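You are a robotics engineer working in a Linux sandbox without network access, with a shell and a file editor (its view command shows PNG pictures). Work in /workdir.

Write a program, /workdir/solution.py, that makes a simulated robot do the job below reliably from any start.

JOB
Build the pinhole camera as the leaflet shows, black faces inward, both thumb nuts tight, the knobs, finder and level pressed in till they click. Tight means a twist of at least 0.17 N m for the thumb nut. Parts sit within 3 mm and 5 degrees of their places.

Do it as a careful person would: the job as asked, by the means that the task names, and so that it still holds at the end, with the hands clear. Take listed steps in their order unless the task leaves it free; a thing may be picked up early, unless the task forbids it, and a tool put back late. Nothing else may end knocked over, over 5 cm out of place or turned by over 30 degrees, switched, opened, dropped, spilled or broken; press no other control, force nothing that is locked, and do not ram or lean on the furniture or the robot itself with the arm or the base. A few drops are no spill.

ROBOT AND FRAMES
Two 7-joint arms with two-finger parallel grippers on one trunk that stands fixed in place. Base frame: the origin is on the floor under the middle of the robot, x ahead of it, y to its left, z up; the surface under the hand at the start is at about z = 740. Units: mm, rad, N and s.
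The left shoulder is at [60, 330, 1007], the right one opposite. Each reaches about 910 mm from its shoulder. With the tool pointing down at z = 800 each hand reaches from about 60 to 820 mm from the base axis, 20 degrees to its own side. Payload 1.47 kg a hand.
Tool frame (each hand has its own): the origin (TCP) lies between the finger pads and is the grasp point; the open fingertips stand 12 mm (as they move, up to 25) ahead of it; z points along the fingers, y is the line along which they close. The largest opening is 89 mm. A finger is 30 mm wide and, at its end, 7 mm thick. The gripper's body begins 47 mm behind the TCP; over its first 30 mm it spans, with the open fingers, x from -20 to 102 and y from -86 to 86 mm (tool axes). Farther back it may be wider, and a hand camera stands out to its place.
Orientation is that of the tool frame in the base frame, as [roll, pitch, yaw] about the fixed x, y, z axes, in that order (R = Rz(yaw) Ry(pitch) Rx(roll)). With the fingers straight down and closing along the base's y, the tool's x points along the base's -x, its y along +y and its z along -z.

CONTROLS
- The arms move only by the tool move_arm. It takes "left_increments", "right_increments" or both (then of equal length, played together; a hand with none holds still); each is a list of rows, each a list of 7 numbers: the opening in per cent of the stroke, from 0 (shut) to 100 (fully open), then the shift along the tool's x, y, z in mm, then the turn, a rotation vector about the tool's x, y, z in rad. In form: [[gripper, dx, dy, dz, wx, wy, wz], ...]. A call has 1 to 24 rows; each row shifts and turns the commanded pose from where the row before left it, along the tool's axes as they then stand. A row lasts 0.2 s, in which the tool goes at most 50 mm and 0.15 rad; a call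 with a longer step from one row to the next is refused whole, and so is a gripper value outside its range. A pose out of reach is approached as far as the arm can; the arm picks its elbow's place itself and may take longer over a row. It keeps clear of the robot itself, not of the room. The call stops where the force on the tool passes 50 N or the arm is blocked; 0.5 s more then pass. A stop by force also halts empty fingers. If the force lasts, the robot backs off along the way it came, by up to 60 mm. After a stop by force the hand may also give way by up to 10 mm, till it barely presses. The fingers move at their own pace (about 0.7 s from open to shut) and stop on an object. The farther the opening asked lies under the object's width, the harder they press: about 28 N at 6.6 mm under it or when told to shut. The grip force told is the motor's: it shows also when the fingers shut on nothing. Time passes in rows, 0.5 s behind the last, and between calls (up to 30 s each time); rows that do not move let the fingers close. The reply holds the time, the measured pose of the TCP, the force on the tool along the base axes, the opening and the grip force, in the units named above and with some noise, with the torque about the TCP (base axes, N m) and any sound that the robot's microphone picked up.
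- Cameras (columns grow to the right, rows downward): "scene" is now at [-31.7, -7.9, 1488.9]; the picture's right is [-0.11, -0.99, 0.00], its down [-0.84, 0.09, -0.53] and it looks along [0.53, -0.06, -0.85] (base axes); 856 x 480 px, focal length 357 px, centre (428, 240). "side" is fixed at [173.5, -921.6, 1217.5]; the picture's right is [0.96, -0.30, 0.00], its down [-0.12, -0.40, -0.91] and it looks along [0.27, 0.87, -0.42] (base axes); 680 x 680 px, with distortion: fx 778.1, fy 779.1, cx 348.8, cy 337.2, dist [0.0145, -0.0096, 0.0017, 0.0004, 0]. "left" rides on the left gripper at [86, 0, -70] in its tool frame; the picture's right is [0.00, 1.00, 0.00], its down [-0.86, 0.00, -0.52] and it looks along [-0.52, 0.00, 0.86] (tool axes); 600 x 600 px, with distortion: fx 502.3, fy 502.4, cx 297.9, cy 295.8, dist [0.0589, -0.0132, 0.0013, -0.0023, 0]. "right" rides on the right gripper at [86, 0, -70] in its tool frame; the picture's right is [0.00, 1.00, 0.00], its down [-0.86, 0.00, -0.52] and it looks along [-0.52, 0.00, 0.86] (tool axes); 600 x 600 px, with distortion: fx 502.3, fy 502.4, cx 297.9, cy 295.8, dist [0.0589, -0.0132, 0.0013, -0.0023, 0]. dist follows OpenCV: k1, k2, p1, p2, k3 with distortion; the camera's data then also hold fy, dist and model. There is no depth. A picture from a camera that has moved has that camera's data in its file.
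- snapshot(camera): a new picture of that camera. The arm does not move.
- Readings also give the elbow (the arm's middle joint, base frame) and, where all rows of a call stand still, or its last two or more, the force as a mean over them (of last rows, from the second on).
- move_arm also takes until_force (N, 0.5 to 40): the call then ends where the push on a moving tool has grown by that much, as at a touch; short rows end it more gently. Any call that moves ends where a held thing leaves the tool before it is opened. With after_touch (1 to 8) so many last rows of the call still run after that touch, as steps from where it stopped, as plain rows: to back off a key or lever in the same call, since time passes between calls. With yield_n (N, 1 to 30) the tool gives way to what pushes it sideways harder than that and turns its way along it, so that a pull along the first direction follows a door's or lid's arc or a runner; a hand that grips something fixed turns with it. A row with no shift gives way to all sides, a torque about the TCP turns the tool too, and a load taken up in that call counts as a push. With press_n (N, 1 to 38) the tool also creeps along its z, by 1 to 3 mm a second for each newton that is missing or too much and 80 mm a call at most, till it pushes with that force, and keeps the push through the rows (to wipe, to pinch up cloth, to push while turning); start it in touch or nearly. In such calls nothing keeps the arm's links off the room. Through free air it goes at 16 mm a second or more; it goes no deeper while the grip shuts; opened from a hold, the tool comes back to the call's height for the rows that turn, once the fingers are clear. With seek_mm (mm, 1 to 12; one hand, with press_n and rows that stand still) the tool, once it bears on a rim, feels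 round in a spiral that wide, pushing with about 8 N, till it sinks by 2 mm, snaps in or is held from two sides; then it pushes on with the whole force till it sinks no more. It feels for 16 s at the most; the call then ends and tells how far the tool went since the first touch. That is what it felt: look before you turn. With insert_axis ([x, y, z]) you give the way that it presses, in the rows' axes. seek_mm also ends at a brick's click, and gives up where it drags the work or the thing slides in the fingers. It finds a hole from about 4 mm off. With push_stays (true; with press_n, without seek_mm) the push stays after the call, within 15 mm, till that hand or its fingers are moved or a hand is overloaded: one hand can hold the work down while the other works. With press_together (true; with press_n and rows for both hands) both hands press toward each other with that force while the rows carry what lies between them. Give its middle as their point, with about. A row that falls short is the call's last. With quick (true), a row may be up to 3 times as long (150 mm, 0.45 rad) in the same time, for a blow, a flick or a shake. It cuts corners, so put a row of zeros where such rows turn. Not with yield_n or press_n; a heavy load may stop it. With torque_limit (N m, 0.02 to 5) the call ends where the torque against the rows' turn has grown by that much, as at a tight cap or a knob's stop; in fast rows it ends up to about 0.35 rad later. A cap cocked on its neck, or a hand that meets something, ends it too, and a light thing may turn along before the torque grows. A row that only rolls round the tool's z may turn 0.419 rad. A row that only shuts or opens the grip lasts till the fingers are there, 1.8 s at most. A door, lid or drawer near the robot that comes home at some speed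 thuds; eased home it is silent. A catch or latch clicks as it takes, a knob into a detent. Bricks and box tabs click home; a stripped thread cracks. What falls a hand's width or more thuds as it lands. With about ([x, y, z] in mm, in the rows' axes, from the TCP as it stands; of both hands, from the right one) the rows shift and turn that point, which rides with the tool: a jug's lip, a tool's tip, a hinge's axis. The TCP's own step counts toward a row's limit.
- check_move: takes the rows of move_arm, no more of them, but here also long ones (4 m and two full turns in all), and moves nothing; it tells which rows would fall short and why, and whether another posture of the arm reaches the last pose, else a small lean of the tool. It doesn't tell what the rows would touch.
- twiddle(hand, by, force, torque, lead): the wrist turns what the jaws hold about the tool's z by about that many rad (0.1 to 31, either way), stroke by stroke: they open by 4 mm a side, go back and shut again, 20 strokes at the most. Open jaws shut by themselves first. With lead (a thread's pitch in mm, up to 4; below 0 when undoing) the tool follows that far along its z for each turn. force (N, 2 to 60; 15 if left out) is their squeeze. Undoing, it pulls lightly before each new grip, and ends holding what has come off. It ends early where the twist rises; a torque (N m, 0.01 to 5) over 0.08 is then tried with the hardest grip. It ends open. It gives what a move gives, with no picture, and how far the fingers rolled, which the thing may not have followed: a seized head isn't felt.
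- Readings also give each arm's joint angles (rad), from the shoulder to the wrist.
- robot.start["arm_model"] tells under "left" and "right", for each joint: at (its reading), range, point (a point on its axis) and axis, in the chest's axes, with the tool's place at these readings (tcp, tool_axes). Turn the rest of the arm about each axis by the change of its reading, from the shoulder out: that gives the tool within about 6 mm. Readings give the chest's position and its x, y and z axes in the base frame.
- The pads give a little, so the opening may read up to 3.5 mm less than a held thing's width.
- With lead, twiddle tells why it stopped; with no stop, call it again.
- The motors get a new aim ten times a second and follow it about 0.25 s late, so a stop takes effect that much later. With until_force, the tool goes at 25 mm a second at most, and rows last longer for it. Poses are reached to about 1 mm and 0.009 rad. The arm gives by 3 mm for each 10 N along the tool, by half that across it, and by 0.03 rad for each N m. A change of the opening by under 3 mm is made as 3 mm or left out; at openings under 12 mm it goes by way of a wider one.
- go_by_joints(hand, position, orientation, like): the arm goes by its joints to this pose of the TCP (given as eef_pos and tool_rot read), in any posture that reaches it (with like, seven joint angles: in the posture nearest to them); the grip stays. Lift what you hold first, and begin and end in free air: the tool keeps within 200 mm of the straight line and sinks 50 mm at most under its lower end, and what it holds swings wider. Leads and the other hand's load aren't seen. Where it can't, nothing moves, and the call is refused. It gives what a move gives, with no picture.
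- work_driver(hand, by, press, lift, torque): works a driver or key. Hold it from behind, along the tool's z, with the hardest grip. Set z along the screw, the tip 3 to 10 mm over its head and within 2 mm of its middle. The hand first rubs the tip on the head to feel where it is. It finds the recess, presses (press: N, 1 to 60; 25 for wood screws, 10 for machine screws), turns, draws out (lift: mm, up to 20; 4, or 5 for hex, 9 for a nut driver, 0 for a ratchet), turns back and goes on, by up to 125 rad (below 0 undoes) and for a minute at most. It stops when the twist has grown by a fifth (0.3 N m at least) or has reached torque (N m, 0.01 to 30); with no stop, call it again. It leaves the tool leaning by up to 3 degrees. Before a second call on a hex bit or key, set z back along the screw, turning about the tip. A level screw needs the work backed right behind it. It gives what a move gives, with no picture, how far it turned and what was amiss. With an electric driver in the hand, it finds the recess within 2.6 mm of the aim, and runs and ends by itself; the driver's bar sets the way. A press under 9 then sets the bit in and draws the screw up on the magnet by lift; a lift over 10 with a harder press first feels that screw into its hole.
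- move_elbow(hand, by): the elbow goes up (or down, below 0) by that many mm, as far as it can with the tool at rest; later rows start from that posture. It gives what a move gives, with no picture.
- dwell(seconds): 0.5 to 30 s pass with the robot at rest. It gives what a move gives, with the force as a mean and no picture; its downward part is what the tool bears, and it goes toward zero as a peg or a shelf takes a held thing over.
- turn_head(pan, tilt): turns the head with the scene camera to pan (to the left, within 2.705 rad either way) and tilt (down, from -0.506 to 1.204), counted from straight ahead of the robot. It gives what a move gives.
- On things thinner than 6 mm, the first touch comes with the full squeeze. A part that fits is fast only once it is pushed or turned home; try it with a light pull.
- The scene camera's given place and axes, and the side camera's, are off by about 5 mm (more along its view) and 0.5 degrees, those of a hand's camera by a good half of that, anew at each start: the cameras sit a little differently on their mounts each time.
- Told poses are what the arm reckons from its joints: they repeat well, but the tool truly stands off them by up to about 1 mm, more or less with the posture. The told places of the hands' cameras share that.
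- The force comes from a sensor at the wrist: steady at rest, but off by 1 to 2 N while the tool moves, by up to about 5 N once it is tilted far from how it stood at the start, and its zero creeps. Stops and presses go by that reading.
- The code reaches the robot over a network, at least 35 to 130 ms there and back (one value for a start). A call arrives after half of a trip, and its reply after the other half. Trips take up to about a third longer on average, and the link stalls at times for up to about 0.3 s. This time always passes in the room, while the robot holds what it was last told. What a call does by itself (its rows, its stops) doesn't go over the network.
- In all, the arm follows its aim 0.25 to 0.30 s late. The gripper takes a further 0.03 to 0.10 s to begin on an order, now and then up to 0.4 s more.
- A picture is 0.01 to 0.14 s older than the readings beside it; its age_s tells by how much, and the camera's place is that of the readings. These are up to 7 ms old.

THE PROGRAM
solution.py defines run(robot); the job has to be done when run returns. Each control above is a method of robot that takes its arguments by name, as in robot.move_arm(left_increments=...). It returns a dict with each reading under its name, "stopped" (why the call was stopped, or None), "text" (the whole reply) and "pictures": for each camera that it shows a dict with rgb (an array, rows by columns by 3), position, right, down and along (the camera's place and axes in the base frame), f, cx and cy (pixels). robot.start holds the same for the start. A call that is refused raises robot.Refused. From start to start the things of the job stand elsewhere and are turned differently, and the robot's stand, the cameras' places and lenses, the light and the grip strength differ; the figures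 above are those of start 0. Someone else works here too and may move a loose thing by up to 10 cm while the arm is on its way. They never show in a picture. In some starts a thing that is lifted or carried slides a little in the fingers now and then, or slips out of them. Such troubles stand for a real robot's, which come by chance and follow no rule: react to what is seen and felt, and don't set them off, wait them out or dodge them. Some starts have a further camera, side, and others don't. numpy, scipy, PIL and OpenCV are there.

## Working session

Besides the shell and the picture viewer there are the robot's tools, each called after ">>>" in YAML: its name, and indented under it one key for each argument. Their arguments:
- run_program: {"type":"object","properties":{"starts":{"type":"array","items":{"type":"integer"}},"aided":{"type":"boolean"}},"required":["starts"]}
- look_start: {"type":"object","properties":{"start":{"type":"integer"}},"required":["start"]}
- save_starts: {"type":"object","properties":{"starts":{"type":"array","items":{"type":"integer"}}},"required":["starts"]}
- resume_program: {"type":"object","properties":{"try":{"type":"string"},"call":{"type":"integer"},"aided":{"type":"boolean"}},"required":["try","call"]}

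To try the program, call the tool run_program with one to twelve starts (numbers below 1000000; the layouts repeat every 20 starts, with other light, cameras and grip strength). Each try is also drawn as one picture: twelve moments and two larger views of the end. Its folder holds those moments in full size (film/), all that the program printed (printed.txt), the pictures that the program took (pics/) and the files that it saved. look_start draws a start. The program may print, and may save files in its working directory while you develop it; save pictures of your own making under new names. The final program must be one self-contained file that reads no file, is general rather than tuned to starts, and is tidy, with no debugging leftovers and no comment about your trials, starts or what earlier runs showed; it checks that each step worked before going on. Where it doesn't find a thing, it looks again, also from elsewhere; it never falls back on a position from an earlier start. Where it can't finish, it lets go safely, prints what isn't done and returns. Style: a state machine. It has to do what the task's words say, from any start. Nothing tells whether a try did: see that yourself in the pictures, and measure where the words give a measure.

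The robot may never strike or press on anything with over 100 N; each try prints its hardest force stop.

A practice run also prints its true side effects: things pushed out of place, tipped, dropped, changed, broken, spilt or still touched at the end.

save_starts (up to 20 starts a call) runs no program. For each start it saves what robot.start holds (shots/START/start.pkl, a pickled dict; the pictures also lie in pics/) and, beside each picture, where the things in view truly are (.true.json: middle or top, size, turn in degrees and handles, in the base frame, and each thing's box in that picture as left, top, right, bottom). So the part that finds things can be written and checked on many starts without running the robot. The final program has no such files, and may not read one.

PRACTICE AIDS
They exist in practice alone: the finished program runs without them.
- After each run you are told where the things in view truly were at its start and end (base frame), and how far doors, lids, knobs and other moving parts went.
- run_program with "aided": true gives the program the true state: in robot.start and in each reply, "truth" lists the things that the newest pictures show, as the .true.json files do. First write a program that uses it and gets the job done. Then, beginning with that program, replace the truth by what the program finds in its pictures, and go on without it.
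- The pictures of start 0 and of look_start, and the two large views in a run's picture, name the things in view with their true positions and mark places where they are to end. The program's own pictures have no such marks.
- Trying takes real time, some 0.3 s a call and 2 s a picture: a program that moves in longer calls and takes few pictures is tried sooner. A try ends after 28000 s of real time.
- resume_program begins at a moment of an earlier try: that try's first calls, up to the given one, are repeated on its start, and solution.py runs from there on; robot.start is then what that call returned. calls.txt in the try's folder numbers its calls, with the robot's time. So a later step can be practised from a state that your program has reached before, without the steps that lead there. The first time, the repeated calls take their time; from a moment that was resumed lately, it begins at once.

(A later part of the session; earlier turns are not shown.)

```bash
cd /workdir/dev; cat p09_plan.py p10_cell.py p11_job.py
```

```text
# ---------------------------------------------------------------- planning a pick and a place

BACK_OFF, ROOMY, STEEPEST = 45.0, 5.0, math.radians(62)


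class Grasp:
    """The tool's pose G in a part's frame when the jaws are shut on its width. The grasps of a
    family differ only by a shift."""

    def __init__(self, G, width, cost, family):
        self.G, self.width, self.cost, self.family = G, width, cost, family


@functools.lru_cache(maxsize=None)
def grasps(kind):
    found, tried, itself = [], set(), Obstacles([(kind.shape, np.eye(4))])
    for jaw in kind.jaws:
        y, u = np.eye(3)[jaw.axis], np.eye(3)[1 - jaw.axis]
        faces = np.array([a * u + z * UP for u0, u1, z0, z1 in jaw.faces
                          for a in np.arange(u0 + 0.5, u1) for z in np.arange(z0 + 0.5, z1)])
        points, radii = hand_balls(round(jaw.width + 4))
        reach, angles = tip_at(jaw.width), np.radians(range(-150 if kind.spin == 1 else 0, 151, 15))
        for (a, height), angle, depth in itertools.product(jaw.aims, angles, (2, 4, 6.5, 9, 12, 16, 21)):
            z = math.sin(angle) * u - math.cos(angle) * UP
            G = pose(a * u + height * UP + (depth - reach) * z, np.column_stack([cross(y, z), y, z]))
            cell = (jaw, angle, *np.round(G[:3, 3] / 1.5))
            if cell in tried:
                continue
            tried.add(cell)
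            local = apply(inv(G), faces)
            back = reach - local[:, 2]
            held = local[(back > 0.5) & (back < 34) & (np.abs(local[:, 0]) < np.minimum(14, 11 + 0.8 * back))]
            span = math.sqrt(held.var(0).sum()) if len(held) > 8 else 0.0
            if span > 1.6 and itself.room(apply(G, points), radii, 1.0) > 0.6:
                lever = norm(cross(kind.shape.middle - G[:3, 3], z))
                deep = reach - held[:, 2].min()
                cost = jaw.cost + 4 / min(span, 6) + 8 / deep + 0.02 * (lever + deep + max(deep - 20, 0))
                found += [Grasp(G @ turn(z=roll), jaw.width, cost, (jaw.axis, angle, roll))
                          for roll in (0, math.pi)]
    return found


def tilts(tools):
    return np.arccos(np.clip(-tools[..., 2, 2], -1, 1))


def room_for(poses, gap, obstacles, enough=ROOMY):
    """The least room that the hand has at poses."""
    points, radii = swept(poses, *hand_balls(round(gap)))
    floor = (points[:, 2] - radii).min() - TABLE
    return floor if floor < 0 else min(3 * floor - 1.5, obstacles.room(points, radii, enough))


def backed(tool, *distances):
    return [tool @ shift(z=-distance) for distance in distances]


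class Site:
    """Where a part is taken or let go: its pose, the tool's, the opening, and how much too high."""

    def __init__(self, part, tool, gap, early):
        self.part, self.tool, self.gap, self.early = part, tool, gap, early


def opening(tool, width, obstacles):
    """Ways to come at a part: the opening, no height, and the cost of the tightness."""
    shut = room_for([tool], width, obstacles)
    for spare, cost in ((16, 0.0), (10, 0.4), (6, 1.2)):
        gap = min(max(width + spare, 13), STROKE)
        room = shut if shut < 1 else min(shut, room_for(backed(tool, 0, 12, 26, BACK_OFF), gap, obstacles))
        if room >= 1:
            yield gap, 0.0, cost + 2.5 * (1 / room - 1 / ROOMY)


def letting_go(tool, width, obstacles, fall):
    """Ways to let a part go: the opening, the height over its seat, and their cost."""
    gap = max(width + 6, 13)
    for early in np.linspace(0, fall, 1 + math.ceil(fall / 2)):
        high = raised(tool, early)
        room = room_for([high], width, obstacles)
        if room >= 0.9:
            room = min(room, room_for([raised(high, 12), raised(high, 30)], width, obstacles),
                       room_for(backed(high, 0, 12, 30), gap, obstacles))
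        if room >= 0.9:
            yield gap, early, 0.15 * early + 2 * (1 / room - 1 / ROOMY)
            if room > 2.5:
                return


class Sites:
    """The poses that a part has, or may get if a fall is given, and how the arms can serve them."""

    def __init__(self, poses, solids, fall=None, costs=0.0):
        self.poses, self.obstacles, self.fall, self.costs = np.array(poses), Obstacles(solids), fall, costs
        self.strains, self.ways = {}, {}

    def leaning(self, grasp):
        tools = self.poses @ grasp.G
        askew = np.abs(tools[:, 2, 1])
        fair = (tilts(tools) < STEEPEST) & (askew < 0.3)
        return np.where(fair, 2.5 * tilts(tools) ** 2 + 6 * askew + self.costs, np.inf)

    def strain(self, arm, grasp):
        """For each pose, how awkward the arm stands; the same for all grasps of a family."""
        if (arm, grasp.family) not in self.strains:
            self.strains[arm, grasp.family] = costs = self.leaning(grasp)
            fair = np.flatnonzero(np.isfinite(costs))
            tools = self.poses[fair] @ grasp.G
            Q, strain = arm.chain.solve(np.concatenate([tools, raised(tools, 90)]), arm.q)
            for k, q, cost in zip(fair, Q, strain.reshape(2, -1).max(0)):
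                free = np.isfinite(cost) and self.obstacles.room(*arm.chain.forearm(q)) > 10
                costs[k] += cost + 0.1 * abs(q[6] - arm.q[6]) if free else np.inf
        return self.strains[arm, grasp.family]

    def way(self, grasp, k):
        if (grasp, k) not in self.ways:
            tool = self.poses[k] @ grasp.G
            ways = (opening(tool, grasp.width, self.obstacles) if self.fall is None
                    else letting_go(tool, grasp.width, self.obstacles, self.fall))
            self.ways[grasp, k] = min(((cost, Site(self.poses[k], tool, gap, early)) for gap, early, cost in ways),
                                      key=lambda way: way[0], default=(np.inf, None))
        return self.ways[grasp, k]

    def best(self, arm, grasp):
        """The cheapest site for an arm and a grasp, after its cost."""
        strain, best = self.strain(arm, grasp), (np.inf, None)
        for k in np.argsort(strain):
            if strain[k] >= best[0] - 0.1:
                break
            cost, site = self.way(grasp, k)
            best = (cost + strain[k], site) if cost + strain[k] < best[0] else best
        return best


class Plan:
    def __init__(self, arm, grasp, pick, place, cost):
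        self.arm, self.grasp, self.pick, self.place, self.cost = arm, grasp, pick, place, cost


def plans(kind, picks, places, arms):
    """Ways to take a part from one of picks to one of places, the cheapest first.

    arms maps each arm to the cost of using it.
    """
    bounds = [(grasp.cost + extra + picks.strain(arm, grasp).min() + places.strain(arm, grasp).min(), arm, grasp)
              for grasp in grasps(kind) if np.isfinite(picks.leaning(grasp).min() + places.leaning(grasp).min())
              for arm, extra in arms.items()]
    waiting = []
    for bound, arm, grasp in sorted(bounds, key=lambda item: item[0]) + [(np.inf, None, None)]:
        waiting.sort(key=lambda plan: plan.cost)
        while waiting and waiting[0].cost < bound + 0.3:
            yield waiting.pop(0)
        if not np.isfinite(bound):
            return
        first, pick = picks.best(arm, grasp)
        second, place = places.best(arm, grasp) if pick else (np.inf, None)
        if place:
            waiting.append(Plan(arm, grasp, pick, place, grasp.cost + arms[arm] + first + second))


def squared(kind, T):
    """A round part's pose spun about its axis so that its y is level."""
    if kind.spin or abs(T[2, 2]) > 0.995:
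        return T
    return T @ turn(z=math.atan2(T[2, 1], T[2, 0]))


def alike(kind, T):
    return [squared(kind, T) @ likeness for likeness in kind.likenesses()]


# ---------------------------------------------------------------- moving and looking

class Trouble(Exception):
    """Something did not go as it should."""


BLANKET = (Shape([box(1000, 1600, (0, 105), "print")], step=500), shift(500, 0, TABLE))


class Cell:
    """The robot at its bench."""

    def __init__(self, robot):
        self.robot, self.rig, self.bench = robot, Rig(robot), Bench()
        self.arms, self.unknown = self.rig.arms, [BLANKET]

    def obstacles(self):
        return Obstacles(self.bench.solids() + self.unknown)

    def make_room(self, arm):
        for other in self.arms:
            if other is not arm and not other.parked:
                self.park(other)

    def travel(self, arm, goal):
        """Moves an arm to goal, over whatever is in the way, with the other arm parked."""
        self.make_room(arm)
        for path in itertools.islice(routes(arm, goal, self.obstacles()), 0, 9, 2):
            if len(path) < 24 and arm.reaches(path):
                if not arm.follow(path, rest=1):
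                    raise Trouble(f"the {arm.hand} arm was stopped on its way")
                return True
        note("no route", arm.hand, goal[:3, 3])  #D
        return False

    def park(self, arm):
        """Takes an arm up and aside, where its camera sees its half of the table."""
        goal = arm.viewpoint((480, arm.side * 390, TABLE), 540, 0)
        for path in itertools.islice(routes(arm, goal, self.obstacles()), 0, 9, 2):
            if arm.reaches(path[:24]) and arm.follow(path):
                break
        arm.parked = True

    def head_view(self):
        return View(self.robot.snapshot(camera="scene")["pictures"]["scene"])

    def view_of(self, arm, target, far, leans=(0.3, 0.54, 0.1), heading=None, without=()):
        """A picture of a point from a pose that the arm gets to easily, or None."""
        outward = math.atan2(target[1] - arm.side * 330, target[0] - 60)
        choices = grid((far, far + 60, far + 140), np.arange(-5, 7) * math.pi / 6, leans)
        tools = np.array([arm.viewpoint(target, *choice) for choice in choices])
        Q, costs = arm.chain.solve(tools, arm.q)
        for k, (distance, bearing, lean) in enumerate(choices):
            costs[k] += (distance - far) / 30 + 0.4 * leans.index(lean) + (
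                0.3 * abs(Q[k, 6] - arm.q[6]) if heading is None else 2 * abs(wrap(bearing - outward - heading)))
        obstacles, balls, tries = self.obstacles(), arm.balls(), 0
        for k in np.argsort(costs)[:np.isfinite(costs).sum()]:
            eye = (tools[k] @ arm.mount)[:3, 3]
            hidden = any(shape.cast(apply(inv(T), eye), (target - eye)[None] @ T[:3, :3], 4.0)[0][0] < 0.9
                         for shape, T in self.bench.solids(*without))
            if not hidden and is_free([tools[k]], balls, obstacles):
                if self.travel(arm, tools[k]):
                    return arm.look()
                tries += 1
                if tries == 4:
                    break
        return None

    def calibrate(self, arm):
        """Measures how an arm's camera sits, from views of the base. Returns the base as it sees it."""
        base, arm.grip = self.bench.base, 0.0
        target = base.T[:3, 3] + 35 * UP
        views = [self.view_of(arm, target, far, (lean,), heading, (base,)) for heading, lean, far in
                 ((0, 0.1, 260), (1.9, 0.54, 240), (0, 0.7, 240), (-1.9, 0.54, 240))]
        views = [view for view in views if view]
        readings, results = [Reading(view) for view in views], []
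        for T in (base.T, base.T @ turn(z=math.pi)) if len(views) > 1 else ():
            for _ in range(2):
                for view in views:
                    view.T = view.told
                offsets = [-nudge(base.kind.shape, level(T), reading) for reading in readings]
                error, T, share = calibrate(base.kind.shape, level(T), views, offsets)
            results.append((share, error, T))
        share, error, T = max(results, key=lambda result: result[0], default=(0, None, None))
        note("calibrate", arm.hand, len(views), [r[0] for r in results])  #D
        if share < 0.62:
            raise Trouble("the base can't be made out")
        for view in views:
            view.T, view.blinds = arm.mount @ error, []
        tips = Shape([box(30, 14, (tip_at(0) - 14, tip_at(0)), "black")], step=1)
        aside = fit(tips, np.eye(4), views, (1, 2, 1, 0, 0, 0), reaches=COARSE)[0][1, 3]
        note("fingers", arm.gap, fit(tips, np.eye(4), views, (1, 2, 1, 0, 0, 0), reaches=COARSE)[0][:3, 3], error[:3, 3], T[2, 3])  #D
        arm.mount_error, arm.grip = inv(arm.mount) @ shift(y=-aside) @ arm.mount @ error, 100.0
        return T

    def locate_base(self, view, others=()):
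        """Fits the camera, as far as it is built, to a view; tells whether it was seen."""
        base = self.bench.base
        shape, others = base.kind.shape, list(others) + self.bench.solids(base)
        freedom = (3, 3, 0.02, 0.0002, 0.0002, 0.03)
        T, share, _ = fit(shape, base.T, [view], freedom, others=near_to(others, shape, base.T), reaches=COARSE[1:])
        note("base", (T - base.T)[:3, 3], wrap(yaw_of(T) - yaw_of(base.T)) * 57.3, share)  #D
        if share < 0.5:
            reading = Reading(view, self.bench.table, others)
            finds = self.bench.finds(base.kind, [reading], seeds(base.kind, [reading], 3) + [base.middle], 3, (base,))
            if not finds or finds[0].support < max(share, 0.5):
                return False
            T = min((finds[0].T, finds[0].T @ turn(z=math.pi)), key=lambda T: apart(T, base.T)[1])
            T = fit(shape, level(T), [view], freedom, others=others)[0]
            note("base moved", (T - base.T)[:3, 3], finds[0].support)  #D
        base.T = level(T)
        return True

    def measure_load(self, arm, view, loose=False):
        """Fits the part in the fingers to a view, allowing that it has slid; returns the support."""
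        shape, H = arm.load
        axes, about, others = view.tool[:3, :3], apply(view.tool, (0, 0, 12)), [self.bench.base.solid]
        T, share, count = fit(shape, view.tool @ H, [view], (0.8, 0.1, 0.05, 0.002, 0.004, 0.002), axes, about, others)
        D = inv(view.tool) @ T @ inv(H)  #D
        note("load", D[:3, 3], rotvec(D) * 57.3, share, count)  #D
        slid, better, _ = max(
            (fit(shape, raised(view.tool @ H, -drop), [view], (2, 0.1, 2, 0.002, 0.04, 0.002), axes, about, others,
                 COARSE[1:]) for drop in (0, 3, 7)), key=lambda result: result[1])
        D = inv(view.tool) @ slid @ inv(H)  #D
        note("loose", D[:3, 3], rotvec(D) * 57.3, better)  #D
        if loose and better > share + 0.04:
            T, share = slid, better
        arm.load = shape, inv(view.tool) @ T
        return share


# ---------------------------------------------------------------- the job as a state machine

CLICKS = ("knob", "level", "finder")
ASIDE = np.array([(0, 0), (1, 0), (-1, 0), (0, 1), (0, -1), (2, 0), (-2, 0), (1, 1), (-1, -1), (1, -1), (-1, 1)])


class Job(Cell):
    """Each state is a method that does its work and returns the next state."""

    def __init__(self, robot):
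        super().__init__(robot)
        self.overview, self.views = [], []
        self.step = self.thing = self.plan = self.seat = None
        self.troubles = self.jams = 0

    @property
    def arm(self):
        return self.plan.arm

    @property
    def kind(self):
        return KINDS[STEPS[self.step][0]]

    def run(self, state):
        while state:
            note("==", state.__name__)  #D
            try:
                state = state()
            except Trouble as trouble:
                print("Trouble:", trouble)
                note("TROUBLE", trouble)  #D
                state = None

    def survey(self):
        """Pictures of the whole table, and a first look for the base."""
        order = sorted(self.arms, key=lambda arm: -arm.side * arm.T[1, 3])
        self.overview = []
        for arm in order:
            self.park(arm)
            self.overview.append((arm, arm.look()))
        for arm in order:
            if self.travel(arm, arm.viewpoint((490, arm.side * 120, TABLE), 540, -arm.side * 0.2)):
                self.overview.append((arm, arm.look()))
            self.park(arm)
        self.head = self.head_view()
        self.bench.survey([view for _, view in self.overview], self.head, ("leaflet", "tray", "rack", "base"))
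        if self.bench.missing("base"):
            raise Trouble("the base isn't found")
        return self.set_up

    def set_up(self):
        """Calibrates both hands on the base and reads the table with them."""
        seen = [self.calibrate(arm) for arm in self.arms]
        middle = (seen[0][:3, 3] + seen[1][:3, 3]) / 2
        for arm, T in zip(self.arms, seen):
            arm.bias = pose(np.append(middle[:2], TABLE) - T[:3, 3])
            arm.T, arm.aim = arm.bias @ arm.T, arm.bias @ arm.aim
        for arm, view in self.overview:
            view.T = arm.bias @ view.told @ arm.mount_error
        self.bench = Bench()
        self.bench.things.append(Thing(KINDS["base"], level(self.arms[0].bias @ seen[0])))
        self.bench.survey([view for _, view in self.overview], self.head, ("leaflet", "tray", "rack") + LOOSE)
        self.unknown = []
        note([(t.kind.name, t.middle) for t in self.bench.things if not t.slotted])  #D
        return self.choose

    def choose(self):
        """Takes up the leaflet's next step, with the nearest part for it."""
        todo = [step for step in range(len(STEPS)) if step not in self.bench.built]
        if not todo:
            return self.finish
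        self.step = todo[0]
        checkpoint(self)  #D
        self.jams = 0
        seat = (self.bench.base.T @ STEPS[self.step][1])[:3, 3]
        things = self.bench.named(self.kind.name)
        if not things:
            raise Trouble(f"no {self.kind.name} is found")
        self.thing, self.views = min(things, key=lambda thing: norm(thing.middle - seat)), []
        return self.make_plan if self.thing.slotted and self.kind.spin != 1 else self.inspect

    def inspect(self):
        """A close look at the part, to tell how it lies."""
        thing = self.thing
        for arm in sorted(self.arms, key=lambda arm: 150 * arm.parked - arm.side * thing.middle[1]):
            view = self.view_of(arm, thing.middle, 190 + thing.kind.shape.radius, without=(thing,))
            if view:
                self.views = [view]
                find = self.bench.refind(thing, self.views, True)
                show("inspect", view, find, thing)  #D
                if find:
                    thing.T = find.T
                    return self.make_plan
        self.bench.things.remove(thing)
        return self.choose

    def make_plan(self):
        kind, bench = self.kind, self.bench
        solids, seat = bench.solids(self.thing), bench.base.T @ STEPS[self.step][1]
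        picks = Sites(alike(kind, self.thing.T), solids)
        places = Sites([seat @ likeness for likeness in kind.likenesses()[:24]], solids, kind.fall)
        costs = {arm: 0.4 * arm.parked for arm in self.arms}
        for plan in itertools.islice(plans(kind, picks, places, costs), 12):
            if self.within_reach(plan):
                self.plan, self.seat = plan, inv(bench.base.T) @ plan.place.part
                note("plan", kind.name, plan.arm.hand, plan.cost, "tip", apply(plan.grasp.G, (0, 0, tip_at(plan.grasp.width))), "tilts", tilts(plan.pick.tool) * 57.3, tilts(plan.place.tool) * 57.3, "gap", plan.pick.gap, "early", plan.place.early)  #D
                return self.approach
        raise Trouble(f"no way to take the {kind.name}")

    def within_reach(self, plan):
        """Asks the robot whether the arm can go through a plan."""
        arm, path = plan.arm, []
        here, q = arm.aim, arm.q
        for site in (plan.pick, plan.place):
            above = raised(site.tool, 90)
            leg, q = swing(arm.chain, here, q, above)
            if not leg:
                return False
            path, here = path + leg[2:-1:2] + [above, site.tool, above], above
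        self.make_room(arm)
        return len(path) < 24 and arm.reaches(path[:-1])

    def approach(self):
        """Goes to the part with the fingers just wide enough, and looks at it once more."""
        arm, pick, thing = self.arm, self.plan.pick, self.thing
        arm.grip = 100 * pick.gap / STROKE
        if not self.travel(arm, pick.tool @ shift(z=-BACK_OFF)):
            raise Trouble("no way to the part")
        view = arm.look()
        find = self.bench.refind(thing, [view], False)
        show("approach", view, find, thing)  #D
        if not find:
            raise Trouble("the part is gone")
        change, thing.T = find.T @ inv(thing.T), find.T
        far, angle = apart(change @ pick.part, pick.part)
        if far > 6 or angle > 0.15:
            return self.make_plan
        pick.part, pick.tool = change @ pick.part, change @ pick.tool
        return self.grip

    def grip(self):
        arm, pick, grasp = self.arm, self.plan.pick, self.plan.grasp
        arm.follow(backed(pick.tool, BACK_OFF - 5))
        if not arm.follow([pick.tool], until_force=8):
            raise Trouble("the fingers met something")
        arm.settle(pick.tool, (0, 0, 15))
        arm.set_gap(0)
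        note("gap", arm.gap, grasp.width, arm.force)  #D
        if not -4.5 < arm.gap - grasp.width < 1.5:
            raise Trouble("the grip missed")
        miss = inv(arm.T) @ pick.tool
        arm.load = self.kind.shape, pose(miss[:3, 3] * (1, 0, 1), rot(rotvec(miss) * (0, 1, 0))) @ inv(grasp.G)
        self.bench.things.remove(self.thing)
        arm.follow([cleared(arm.aim, arm.balls(), self.obstacles())], stride=16)
        return self.carry

    def over_seat(self, height):
        """The tool's pose that holds the part so high over its seat."""
        return raised(self.bench.base.T @ self.seat @ inv(self.arm.load[1]), height)

    def foot(self):
        """The held part's lowest point in the tool frame."""
        return apply(inv(self.over_seat(0)) @ self.bench.base.T @ STEPS[self.step][1], (0, 0, self.kind.shape.lo[2]))

    def height(self):
        return self.arm.T[2, 3] - self.over_seat(0)[2, 3]

    def sight(self, loose=False):
        """Measures the part in the fingers and the camera under it in one picture."""
        arm = self.arm
        view = arm.look()
        self.measure_load(arm, view, loose)
        seen = self.locate_base(view, [(arm.load[0], view.tool @ arm.load[1])])
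        show("sight", view, [(arm.load[0], view.tool @ arm.load[1]), self.bench.base.solid])  #D
        return seen

    def carry(self):
        top = self.bench.base.kind.shape.hi[2] - self.seat[2, 3] - self.kind.shape.lo[2]
        if not self.travel(self.arm, cleared(self.over_seat(top + 15), self.arm.balls(), self.obstacles())):
            raise Trouble("no way to the camera")
        self.sight(True)
        return self.align

    def align(self):
        arm, hover = self.arm, self.kind.entry[0] + 4
        arm.follow([self.over_seat(self.height()), self.over_seat(hover)], stride=20, rest=1)
        for _ in range(3):
            self.sight()
            goal = self.over_seat(hover)
            far = apart(goal, arm.T)[0]
            arm.settle(goal, self.foot())
            if far < 2.5:
                break
        note("aligned", (inv(self.bench.base.T) @ arm.T @ arm.load[1] - self.seat)[:3, 3], rotvec(inv(self.bench.base.T @ self.seat) @ arm.T @ arm.load[1]) * 57.3)  #D
        return self.insert

    def lower(self, end):
        """Lowers the part to a height over its seat, slowly where it meets something."""
        arm, path = self.arm, []
        start = height = self.height()
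        while height > end:
            slow = any(-2 < height - mark < 5 for mark in (*self.kind.entry, 0))
            height = max(height - (1.4 if slow else 4), end)
            path.append(raised(arm.aim, height - start))
        if path:
            arm.follow(path, until_force=6)
        note("lowered", self.height(), arm.force)  #D
        return self.height()

    def insert(self):
        early = self.plan.place.early
        height = self.lower(early or -2)
        if self.kind.name == "thumb nut":
            return self.tighten
        if height > max(early + 1.5, self.kind.entry[0] - 2 if self.kind.name in CLICKS else 0):
            return self.unjam
        return self.release

    def unjam(self):
        """Lifts a part that has met a rim and tries again: first after a new look, then a little aside."""
        arm, height = self.arm, self.height()
        if self.jams == len(ASIDE):
            raise Trouble(f"the {self.kind.name} sticks {height:.1f} mm over its seat")
        mark = min(self.kind.entry, key=lambda mark: abs(mark - height))
        if abs(mark - height) < 5:
            arm.load, height = (arm.load[0], inv(arm.T) @ raised(arm.T @ arm.load[1], mark - height)), mark
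        arm.follow([raised(arm.aim, 3)], rest=1)
        if self.jams % 4 == 0:
            self.sight()
        across = unit(arm.T[:3, 1] * (1, 1, 0))
        aside = ASIDE[self.jams] @ np.array([cross(across, UP), across])
        arm.settle(pose(aside) @ self.over_seat(height + 3), self.foot())
        self.jams += 1
        note("retry", self.jams, (inv(self.bench.base.T) @ arm.T @ arm.load[1] - self.seat)[:3, 3])  #D
        return self.insert

    def tighten(self):
        arm = self.arm
        for _ in range(4):
            reply = arm.call("twiddle", hand=arm.hand, by=20.0, force=20, torque=0.22, lead=1.0)
            note("twiddled", self.height(), arm.gap, {k: reply[k] for k in reply if k not in ("text", "pictures")})  #D
            self.locate_base(arm.look(), [])
            if reply["stopped"]:
                break
        return self.release

    def release(self):
        arm = self.arm
        arm.load = None
        arm.set_gap(self.plan.place.gap)
        arm.follow(backed(arm.aim, 30), stride=10)
        arm.grip = 60
        arm.follow([raised(arm.aim, 25)], rest=1)
        return self.verify

    def verify(self):
        view, shape = self.arm.look(), self.kind.shape
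        self.locate_base(view, [(shape, self.bench.base.T @ self.seat)])
        seat = self.bench.base.T @ self.seat
        T, share, count = fit(shape, seat, [view], (0.7, 0.7, 3, 0.02, 0.02, 0.02), about=seat[:3, 3],
                              others=[self.bench.base.solid], reaches=COARSE[1:])
        note("verify", (inv(seat) @ T)[:3, 3], rotvec(inv(seat) @ T) * 57.3, share, count)  #D
        show("verify", view, [(shape, T), self.bench.base.solid])  #D
        self.bench.build(self.step)
        return self.choose

    def finish(self):
        for arm in self.arms:
            self.park(arm)


def run(robot):
    job = Job(robot)
    job.run(job.survey)
```

```bash
cd /workdir/dev; cat dbg.py colours.py build.py lg.sh pv.py off.py lib0.py e1.py e2.py rs.sh d1.py d2.py ds.py; ls ../runs ../v
```

```text
# ---- development only
import pickle, time, os, traceback
_LOG=open('log.txt','a'); _N=[0,0,0.0]; _T0=time.time()
def _f(a):
    if isinstance(a,(float,np.floating)): return f'{a:.2f}'
    if isinstance(a,np.ndarray): return '['+' '.join(f'{x:.1f}' for x in a.ravel())+']'
    if isinstance(a,(list,tuple)): return '('+' '.join(map(_f,a))+')'
    return str(a)
def note(*a):
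    if a[0]=='==': a=a+(f'call {_N[0]} t {_N[2]:.0f} real {time.time()-_T0:.0f}',)
    print(*map(_f,a),file=_LOG,flush=True)
def show(tag,view,items,thing=None):
    if thing is not None:
        f=items; items=[(f.kind.shape,f.T)] if f else [thing.solid]
        note(tag,thing.kind.name,*(('moved',f.middle-thing.middle,apart(f.T,thing.T)[1]*57.3,'zz',f.T[2,2],'merit',f.merit,f.purity,f.support,f.halo) if f else ('NOT FOUND',)))
    _N[1]+=1
    d=dict(view.__dict__,_tones=None,blinds=[],rgb=cv2.imencode('.webp',view.rgb[...,::-1],[cv2.IMWRITE_WEBP_QUALITY,95])[1])
    d['gap']=view.blinds[0][0].boxes[3,0,1]*2+3.2 if view.blinds else 0
    pickle.dump((d,[((sh.solids,sh.discs,sh.lines,sh.step),T) for sh,T in items]),open(f'v{_N[1]:03d}_{tag}.pkl','wb'))
    note('pic',f'v{_N[1]:03d}_{tag}')
class _Proxy:
    def __init__(self,r): self.r=r; self.start=r.start; self.Refused=r.Refused
    def __getattr__(self,name):
        f=getattr(self.r,name)
        def g(**k):
            _N[0]+=1
            r=f(**k)
            if 'time' in r: _N[2]=r['time']
            if r.get('stopped'): note('STOPPED',name,r['stopped'])
            for key in r:
                if 'sound' in key or 'hear' in key: note('SOUND',key,r[key])
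            if name not in('move_arm','snapshot','check_move') or any(x in k for x in('press_n','torque_limit')): note('TEXT',r['text'][:900].replace('\n',' / ') if VERBOSE else '')
            return r
        return g
VERBOSE=True
def checkpoint(job):
    b=job.bench
    d=dict(things=[(t.kind.name,t.T,t.slotted) for t in b.things],clutter=[(sh.hi[0],T) for sh,T in b.clutter],table=b.table,built=b.built,
        arms=[{k:v for k,v in a.__dict__.items() if k not in('rig','chain','load')} for a in job.arms],start=_START)
    pickle.dump(d,open(f'ck{job.step:02d}.pkl','wb')); note('CHECKPOINT step',job.step,STEPS[job.step][0],'call',_N[0])
def restore(robot,path):
    d=pickle.load(open(path,'rb')); now=robot.start; robot.start=d['start']; job=Job(robot); b=job.bench
    _START.update(d['start'])
    for n,T,s in d['things']: b.things.append(Thing(KINDS[n],T)); b.things[-1].slotted=s
    b.clutter=[(Shape([cyl(2*r,(0,100),'print')],step=30),T) for r,T in d['clutter']]; b.table=d['table']; b.built=d['built']; b.rebuild(); job.unknown=[]
    for a,x in zip(job.arms,d['arms']): a.__dict__.update(x)
    return job
_START={}
RESUME=None
def run(robot):
    robot=_Proxy(robot)
    try:
        if RESUME:
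            job=restore(robot,RESUME); job.run(job.choose)
        else:
            _START.update({k:robot.start[k] for k in robot.start.keys() if k not in('pictures','truth')})
            _START['pictures']={h:{k:(np.zeros((2,2,3),np.uint8) if k=='rgb' else robot.start['pictures'][h][k]) for k in robot.start['pictures'][h].keys()} for h in HANDS}
            job=Job(robot); job.run(job.survey)
    except Exception:
        note('CRASH',traceback.format_exc()); print('CRASH')
# Each paint as blobs in hues(): its share, then the three middles and the three spreads.
COLOURS = {
    "mat": [(0.96, 0.01, 0.00, -0.00, 0.06, 0.06, 0.38),
            (0.03, 0.02, -0.05, -1.03, 0.07, 0.07, 0.50),
            (0.01, 0.00, -0.08, -1.28, 0.07, 0.07, 0.53)],
    "walnut": [(0.46, 1.06, -0.19, -0.94, 0.09, 0.12, 0.37),
               (0.28, 0.88, 0.08, -0.36, 0.08, 0.09, 0.34),
               (0.26, 0.80, -0.33, -1.85, 0.23, 0.12, 0.50)],
    "pine": [(0.48, 0.78, -0.22, 0.60, 0.06, 0.08, 0.34),
             (0.43, 0.87, -0.35, -0.17, 0.07, 0.08, 0.49),
             (0.10, 0.68, -0.39, -1.24, 0.11, 0.11, 0.51)],
    "black": [(0.51, 0.16, 0.04, -2.75, 0.13, 0.09, 0.28),
              (0.49, 0.28, 0.20, -2.39, 0.09, 0.08, 0.30)],
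    "brass": [(0.32, 1.04, -1.07, -0.89, 0.18, 0.37, 0.54),
              (0.27, 1.03, -1.53, -0.38, 0.07, 0.13, 0.49),
              (0.18, 0.92, -1.40, 0.69, 0.07, 0.21, 0.55),
              (0.15, 0.49, -1.24, -1.24, 0.12, 0.34, 0.35),
              (0.07, 0.57, -0.54, 1.53, 0.15, 0.49, 0.34)],
    "white": [(0.54, 0.52, 0.19, 0.52, 0.06, 0.09, 0.50),
              (0.46, 0.49, 0.03, -0.33, 0.13, 0.10, 0.48)],
    "red": [(1.00, 2.11, -0.23, -2.10, 0.32, 0.10, 0.40)],
    "blue": [(0.53, 0.40, 0.66, -1.14, 0.22, 0.25, 0.54),
             (0.47, -0.21, 1.26, -0.75, 0.23, 0.18, 0.57)],
    "green": [(0.35, -0.57, -0.33, -1.72, 0.13, 0.09, 0.51),
              (0.35, -0.45, -0.17, -0.19, 0.13, 0.08, 0.45),
              (0.16, -0.28, -0.18, -2.44, 0.12, 0.08, 0.41),
              (0.14, -0.07, 0.01, -0.97, 0.12, 0.08, 1.16)],
    "lime": [(0.48, 0.28, -1.22, 0.98, 0.05, 0.35, 0.31),
             (0.33, 0.23, -2.15, 0.71, 0.05, 0.34, 0.40),
             (0.18, 0.36, -0.33, 1.42, 0.06, 0.32, 0.34)],
    "steel": [(0.44, 0.44, 0.30, -0.55, 0.09, 0.10, 1.22),
              (0.23, 0.08, -0.00, -0.64, 0.15, 0.08, 0.44),
              (0.18, 0.85, -0.30, -0.29, 0.06, 0.07, 0.32),
              (0.15, 0.66, -0.15, -1.56, 0.25, 0.13, 0.77)],
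    "print": [(0.59, 0.52, 0.23, 0.79, 0.05, 0.05, 0.36),
              (0.20, 0.69, -0.02, -0.24, 0.11, 0.15, 0.49),
              (0.13, 0.93, -0.15, -1.70, 0.13, 0.10, 0.31),
              (0.07, 0.35, 0.06, -1.14, 0.28, 0.16, 0.74),
              (0.01, 0.96, -0.79, -0.81, 0.08, 0.25, 0.53)],
    "grey": [(0.43, 0.40, 0.33, -1.41, 0.07, 0.07, 0.49),
             (0.31, 0.05, 0.03, -2.38, 0.10, 0.08, 0.41),
             (0.26, 0.29, 0.21, -2.01, 0.09, 0.08, 0.39)],
}
import sys,glob,re,os
D=os.path.dirname(os.path.abspath(__file__))
s=''
for f in sorted(glob.glob(D+'/p[01][0-9]_*.py')): s=s.rstrip('\n')+('\n\n\n' if s else '')+open(f).read()
s=s.replace('#COLOURS\n',open(D+'/colours.py').read()).rstrip('\n')+'\n'
if 'final' in sys.argv: s=''.join(l for l in s.splitlines(True) if not l.rstrip().endswith('#D'))
else:
    s+=open(D+'/dbg.py').read()
    for a in sys.argv[1:]: s+='\n'+(open(D+'/'+a).read() if a.endswith('.py') else a)+'\n'
compile(s,'s','exec'); open(D+'/../solution.py','w').write(s); print(len(s.splitlines()),'lines')
#!/bin/bash
# lg.sh rundir [from-step]: compact log
awk -v s="${2:-0}" '/^CHECKPOINT/{on=($3>=s)} on||/TROUBLE|CRASH|Error/' /workdir/runs/$1/log.txt | grep -v '^== ' | sed 's/^STOPPED move_arm stopped in row.*changed by as much.*/stop/; s/^pic v0*\([0-9]*\).*/#\1/; s/^CHECKPOINT/\nCK/' | cut -c1-${3:-230} | tr '\n' '|' | sed 's/||/\n/g'; echo
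# usage: pv.py rundir n1 n2 ... [-s scale] [-raw]: overlay montage of saved views -> ../v/a.png
from lib0 import *
import sys,glob
def getv(run,n):
    p=glob.glob(f'{D}/../runs/{run}/v{int(n):03d}_*.pkl')[0]
    d,items=pickle.load(open(p,'rb')); v=View.__new__(View); v.__dict__.update(d); v.rgb=cv2.imdecode(d['rgb'],1)[...,::-1].copy()
    if d['gap']: v.blinds=[(finger_shape(round(d['gap'])),v.tool)]
    return v,[(Shape(*a),T) for a,T in items],os.path.basename(p)[:-4]
if __name__=='__main__':
    a=sys.argv[1:]; raw='-raw' in a; full='-full' in a; a=[x for x in a if x[0]!='-']; ims=[]; run=None
    for x in a:
        if 'start' in x: run=x; continue
        v,items,name=getv(run,x); sh,T=items[0]; c=apply(T,sh.middle); u=np.clip(v.project(c),60,540); r=int(max(60,min(300,1.35*sh.radius*502/norm(c-v.eye))))
        if full: u=np.array([300,300]); r=300
        x0,y0=[int(np.clip(q-r,0,600-2*r)) for q in u]; S=480 if len(a)<=7 else 360
        im=overlay(v,[] if raw else items,(x0,y0,x0+2*r,y0+2*r),S/(2*r)); cv2.putText(im,run[-7:]+' '+name,(2,12),0,.45,(255,255,0)); ims.append(im)
    mont(ims,min(len(ims),3 if len(ims)<=6 else 4),'../v/a.png')
# offline access to a checkpoint:  from off import *; job=ck('013_start3',2)
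import os,sys
os.chdir('/tmp'); sys.path.insert(0,'/workdir/dev')
os.system('python /workdir/dev/build.py >/dev/null') if '-b' in sys.argv else None
exec(compile(open('/workdir/solution.py').read(),'/workdir/solution.py','exec'))
np.set_printoptions(precision=2,suppress=True,linewidth=160)
def note(*a): print(*map(_f,a))
class _R:
    start=None; Refused=KeyError
    def check_move(self,**k): return {}
def ck(run,step):
    j=restore(_R(),f'/workdir/runs/{run}/ck{step:02d}.pkl'); j.step=step; return j
def checkpoint(j): pass
import pickle, os
D=os.path.dirname(os.path.abspath(__file__))
for f in ('p00_head','p01_geom','p02_shape','p03_parts','p04_view','p05_find','p06_arm','p07_route','p08_bench','p09_plan'):
    exec(compile(open(f'{D}/{f}.py').read(),f,'exec'))
from show import *
if os.path.exists(f'{D}/colours.py'): exec(open(f'{D}/colours.py').read())
np.set_printoptions(precision=2,suppress=True,linewidth=160)
def LV(p,err=None): return View(pickle.load(open(p,'rb')),err)
def overlay(view,items,crop=None,s=3,g=0.7,others=(),pad=12):
    pts=[]
    for k,(sh,T) in enumerate(items):
        P,Dd=view.outline(sh,T,[it for j,it in enumerate(items) if j!=k]+list(others))
        pts.append(view.project(apply(T,P)))
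    if crop is None:
        a=np.vstack(pts); crop=(max(0,int(a[:,0].min())-pad),max(0,int(a[:,1].min())-pad),int(a[:,0].max())+pad,int(a[:,1].max())+pad)
    x0,y0,x1,y1=crop
    im=np.ascontiguousarray(up(gam(view.rgb[y0:y1,x0:x1],g),s))
    cols=[(255,0,0),(0,255,255),(255,255,0),(255,0,255),(0,255,0),(80,80,255)]
    for k,uv in enumerate(pts):
        for u,v in uv:
            cv2.circle(im,(int(((u-x0+.5)*s-.5)*16),int(((v-y0+.5)*s-.5)*16)),12,cols[k%6],-1,cv2.LINE_AA,4)
    return im

def bundle(build,params,free,views,T,freedom,mount=np.zeros(6),mount_sd=None,view_sd=None,reaches=(8,5,3,3),others=(),psd=3.0,verbose=True,frame=np.eye(3)):
    """joint fit of model parameters, pose, mount error, and per-view offsets"""
    params=dict(params); p0=dict(params); T0=T; tot=np.zeros(6); m=np.array(mount,float); m0=m.copy(); nv=len(views); vo=np.zeros((nv,6))
    about=T[:3,3].copy(); nf=len(free)
    sd=np.concatenate([np.full(nf,psd),freedom,mount_sd if mount_sd is not None else np.zeros(6),np.tile(view_sd if view_sd is not None else np.zeros(6),nv)])
    stiff=1/np.maximum(sd,1e-7)**2
    def setv():
        for k,v in enumerate(views):
            v.T=twist(vo[k],np.eye(3),about)@v.told@pose(m[:3],rot(m[3:]))
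    setv()
    for reach in reaches:
      for width in (0.6*reach,0.35*reach):
        sh=build(**params); shs=[build(**{**params,k:params[k]+1e-4}) for k in free]
        x=np.concatenate([[params[k]-p0[k] for k in free],tot,m-m0,vo.ravel()])
        H=np.diag(stiff); b=stiff*x; res=[]
        for k,v in enumerate(views):
            tr=Track(v,sh,T,others,reach)
            if not len(tr.P): continue
            W,miss,w,g=tr.match(T,width)
            eye=apply(inv(T),v.eye); P=sh.edges(eye)[0]
            from scipy.spatial import cKDTree
            J=np.zeros((len(W),len(sd)))
            for j,s2 in enumerate(shs):
                P2=s2.edges(eye)[0]; dd,ix=cKDTree(P2).query(tr.P)
                dP=(P2[ix]-tr.P)/1e-4; dP[dd>1e-2]=0
                J[:,j]=((dP@T[:3,:3].T)*g).sum(1)
            J[:,nf:nf+6]=np.hstack([g@frame,cross(W-about,g)@frame])
            R=v.T[:3,:3]
            J[:,nf+6:nf+12]=-np.hstack([g@R,cross(W-v.eye,g)@R])
            J[:,nf+12+6*k:nf+18+6*k]=-np.hstack([g,cross(W-about,g)])
            ww=w/(0.4*width)**2/3
            H+=(J.T*ww)@J; b+=J.T@(ww*miss); res.append((np.sqrt((w*miss**2).sum()/w.sum()),w.mean()))
        dx=-np.linalg.solve(H,b)
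        for j,k in enumerate(free): params[k]+=dx[j]
        tot+=dx[nf:nf+6]; m+=dx[nf+6:nf+12]; vo+=dx[nf+12:].reshape(nv,6)
        T=twist(tot,frame,about)@T0; setv()
    if verbose:
        C=np.sqrt(np.diag(np.linalg.inv(H)))
        print(', '.join(f'{k}={params[k]:.2f}' for j,k in enumerate(free)))
        print('pose',T[:3,3],np.degrees(rotvec(T)),'mount',m[:3],np.degrees(m[3:]),'rms,q',np.mean(res,0))
    return params,T,m,vo
import inspect
def defaults(f): return {k:v.default for k,v in inspect.signature(f).parameters.items()}
def M6(m): return pose(m[:3],rot(m[3:]))
def yawp(p,deg): return pose(p,rot((0,0,math.radians(deg))))
VS=[.5,.5,.5,.0007,.0007,.0007]
from ds import *
import sys,time
class R: pass
def mkrig(i):
    r=R(); r.start=pickle.load(open(f'../shots/{i}/start.pkl','rb')); rig=Rig(r)
    for a in rig.arms:
        T=a.viewpoint(np.array([480,a.side*390,740.]),540,0,0); a.q=a.chain.solve([T],a.q)[0][0]; a.T=a.aim=T
    return rig
def mkbench(i):
    th,cl,tb=pickle.load(open(f'/tmp/bench{i}.pkl','rb')); b=Bench(); b.table=tb
    b.things=[Thing(KINDS[n],T) for n,T in th]; b.clutter=[(Shape([cyl(2*r,(0,100),'print')],step=30),T) for r,T in cl]
    return b
if __name__=='__main__':
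  for k in KINDS.values():
    t=time.time(); n=len(grasps(k)); 
    if n and '-g' in sys.argv: print(k.name,n,round(time.time()-t,2))
  for i in [int(a) for a in sys.argv[1:] if a[0]!='-']:
    rig=mkrig(i); b=mkbench(i); base=b.named('base')[0]; s=f'{i}'
    for name,seat in STEPS:
        th=b.named(name)
        if not th: s+=f' |{name} missing'; continue
        th=th[0]; k=th.kind; t=time.time()
        p=next(plans(k,Sites(alike(k,th.T),b.solids(th)),Sites([base.T@seat@L for L in k.likenesses()[:24]],b.solids(th),k.fall),{a:0 for a in rig.arms}),None)
        t=time.time()-t
        if p is None: s+=f' |{name} NONE z{th.T[2,2]:.1f} {t:.0f}s'
        elif '-v' in sys.argv: 
            tip=apply(p.grasp.G,(0,0,tip_at(p.grasp.width)))
            print(name,p.arm.hand,f'cost {p.cost:.1f} g {p.grasp.cost:.1f} w {p.grasp.width} tip',tip,'tilt',np.degrees([tilts(p.pick.tool),tilts(p.place.tool)]),'gap',p.pick.gap,'early',p.place.early,'x',(inv(base.T)@p.place.tool)[:3,0],f'{t:.1f}s')
        elif p.cost>5 or t>3: s+=f' |{name[:6]} {p.arm.hand[0]}{p.cost:.1f} {math.degrees(tilts(p.pick.tool)):.0f}/{math.degrees(tilts(p.place.tool)):.0f}'+(f' {t:.0f}s' if t>3 else '')
        th.T=base.T@seat; th.kind=Kind('x',k.shape,'')
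    print(s,flush=True)
from e1 import *
i=int(sys.argv[1]); rig=mkrig(i); b=mkbench(i); base=b.named('base')[0]
print('base',base.T[:3,3],yaw_of(base.T))
for t in b.things:
    if t.kind.name in LOOSE: print(t.kind.name,t.middle,t.T[:3,2],round(t.T[2,3]-t.kind.shape.lowest(t.T[:3,:3]),1))
for name,seat in STEPS:
    th=b.named(name)[0]; k=th.kind
    if name in sys.argv[2:]:
        pk=Sites(alike(k,th.T),b.solids(th)); pl=Sites([base.T@seat@L for L in k.likenesses()[:24]],b.solids(th),k.fall)
        fam={}
        for g in grasps(k):
            if np.isfinite(pk.leaning(g).min()+pl.leaning(g).min()):
                r=fam.setdefault((g.family[0],round(math.degrees(g.family[1])),round(g.family[2])),np.zeros(7,int))
                a=any(pk.way(g,j)[1] for j in np.flatnonzero(np.isfinite(pk.leaning(g)))); c=any(pl.way(g,j)[1] for j in np.flatnonzero(np.isfinite(pl.leaning(g))))
                r+=[1,a,c,a and c]+[0,0,0]
                r[4]=sum(np.isfinite(pk.strain(x,g).min()) for x in rig.arms); r[5]=sum(np.isfinite(pl.strain(x,g).min()) for x in rig.arms)
        print(name,'n,pick,place,both,ikpick,ikplace'); [print('  ',f,r[:6]) for f,r in fam.items()]
    th.T=base.T@seat; th.kind=Kind('x',k.shape,'')
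export OMP_NUM_THREADS=1; (python d1.py $(seq 20 29) > /tmp/a.txt 2>&1 & python d1.py $(seq 30 39) > /tmp/b.txt 2>&1; wait); cat /tmp/a.txt /tmp/b.txt | sed 's/ cl\[[^]]*\]//'
from ds import *
import sys,time
M=pickle.load(open('mounts.pkl','rb'))
REC=[]
_f=Bench.finds
def finds(self,kind,*a,**k):
    global FOUND
    import lib0; lib0.FOUND=-9; r=_f(self,kind,*a,**k); lib0.FOUND=FOUND
    REC.append((kind.name,self.missing(kind.name),r)); return [f for f in r if f.merit>FOUND]
Bench.finds=finds
def process(i):
    views=[load(i,f'{h}_{n}',M[i,h]) for h in HANDS for n in('s0','s1')]
    b=Bench(); b.survey(views,load(i,'scene'),('leaflet','tray','rack','base')+LOOSE); return b,views
if __name__=='__main__':
  out={}
  for i in map(int,sys.argv[1:]):
    REC.clear(); t=time.time(); b,views=process(i); t=time.time()-t
    tr=truth_items(truth(i)); s=f'{i} {t:.0f}s cl{[(int(T[0,3]),int(T[1,3]),int(sh.hi[0])) for sh,T in b.clutter]}'
    for name,n,r in REC:
        k=KINDS[name]; s+=f' |{name[:7]}'
        for j,f in enumerate(r[:n+1]):
            e=[(apart(f.T@Lk@pose(k.shape.middle),T@pose(k.shape.middle))) for kk,Ts in tr if kk is k for T in Ts for Lk in (k.likenesses() if name!='rack' else [np.eye(4),turn(z=math.pi)])]
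            e=min(e,key=lambda x:x[0]+10*x[1]) if e else (0,0)
            if j<n: s+=f' {f.merit:.2f}'+(f'!{e[0]:.0f}/{math.degrees(e[1]):.0f}' if e[0]>6 or e[1]>.2 else '')
            elif f.merit>.4: s+=f' ({f.merit:.2f})'
    print(s,[n for n in KINDS if b.missing(n)],flush=True)
    pickle.dump(([(t.kind.name,t.T) for t in b.things],[(sh.hi[0],T) for sh,T in b.clutter],b.table),open(f'/tmp/bench{i}.pkl','wb'))
from ds import *
import sys
M=pickle.load(open('mounts.pkl','rb'))
names=sys.argv[1].split(','); ims=[]
for i in range(20,40):
    th,cl,tb=pickle.load(open(f'/tmp/bench{i}.pkl','rb'))
    vs=[v for v in (load(i,f'{h}_{n}',M[i,h]) for h in HANDS for n in('s0','s1','c0','c1','c2','c3')) if v]
    for name in names:
        Ts=[T for n,T in th if n==name]; k=KINDS[name]
        for j in range(sum(s==name for s,_ in STEPS)):
            im=np.zeros((96,96,3),np.uint8)
            if j<len(Ts):
                c=apply(Ts[j],k.shape.middle)
                ok=[v for v in vs if v.within(v.project(c),30) and v.sees(c[None])[0]]
                if ok:
                    v=min(ok,key=lambda v:norm(v.eye-c)); u=v.project(c); r=int(1.5*k.shape.radius*502/norm(v.eye-c))
                    P,_=v.outline(k.shape,Ts[j]); uv=v.project(apply(Ts[j],P))
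                    im=cv2.resize(cv2.getRectSubPix(gam(v.rgb),(2*r,2*r),tuple(map(float,u))),(96,96),interpolation=cv2.INTER_CUBIC)
                    for p in (uv[::2]-u)*48/r+47.5:
                        if 0<=p[0]<95 and 0<=p[1]<95: im[int(p[1]+.5),int(p[0]+.5)]=(255,0,255)
            cv2.putText(im,str(i),(0,10),0,.35,(255,255,0)); ims.append(im)
mont(ims,len(ims)//20*(4 if len(ims)<=80 else 3),'../v/a.png')
from tr1 import *
import glob
def folder(i): return glob.glob(f'{D}/../runs/01[12]_start{i}/')[0]
def truth(i): return json.load(open(f'{D}/../shots/{i}/pics/000_scene.true.json'))['things']
def load(i,name,err=None):
    p=folder(i)+name+'.pkl'
    if not os.path.exists(p): return None
    d=pickle.load(open(p,'rb')); v=View(d,err)
    if 'tool' in d: v.tool=d['tool']; v.blinds=[(finger_shape(89),d['tool'])]
    return v
../runs:
002_start1
003_start0
004_start0
004_start1
005_start0
005_start4
006_start0
008_start0
009_start0
010_start1
011_start20
011_start21
011_start22
011_start23
011_start24
011_start25
011_start26
011_start27
011_start28
011_start29
011_start30
011_start31
012_start32
012_start33
012_start34
012_start35
012_start36
012_start37
012_start38
012_start39
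013_start0
013_start3
013_start5
014_start0
014_start3
014_start5
015_start0
015_start5
016_start0
016_start3
016_start5

../v:
a.png
b.png
c.png
leaf0.png
leaf1.png
leaf2.png
leaf3.png
leaf4.png
leaf5.png
sc0.png
sc12.png
sc18.png
sc6.png
```

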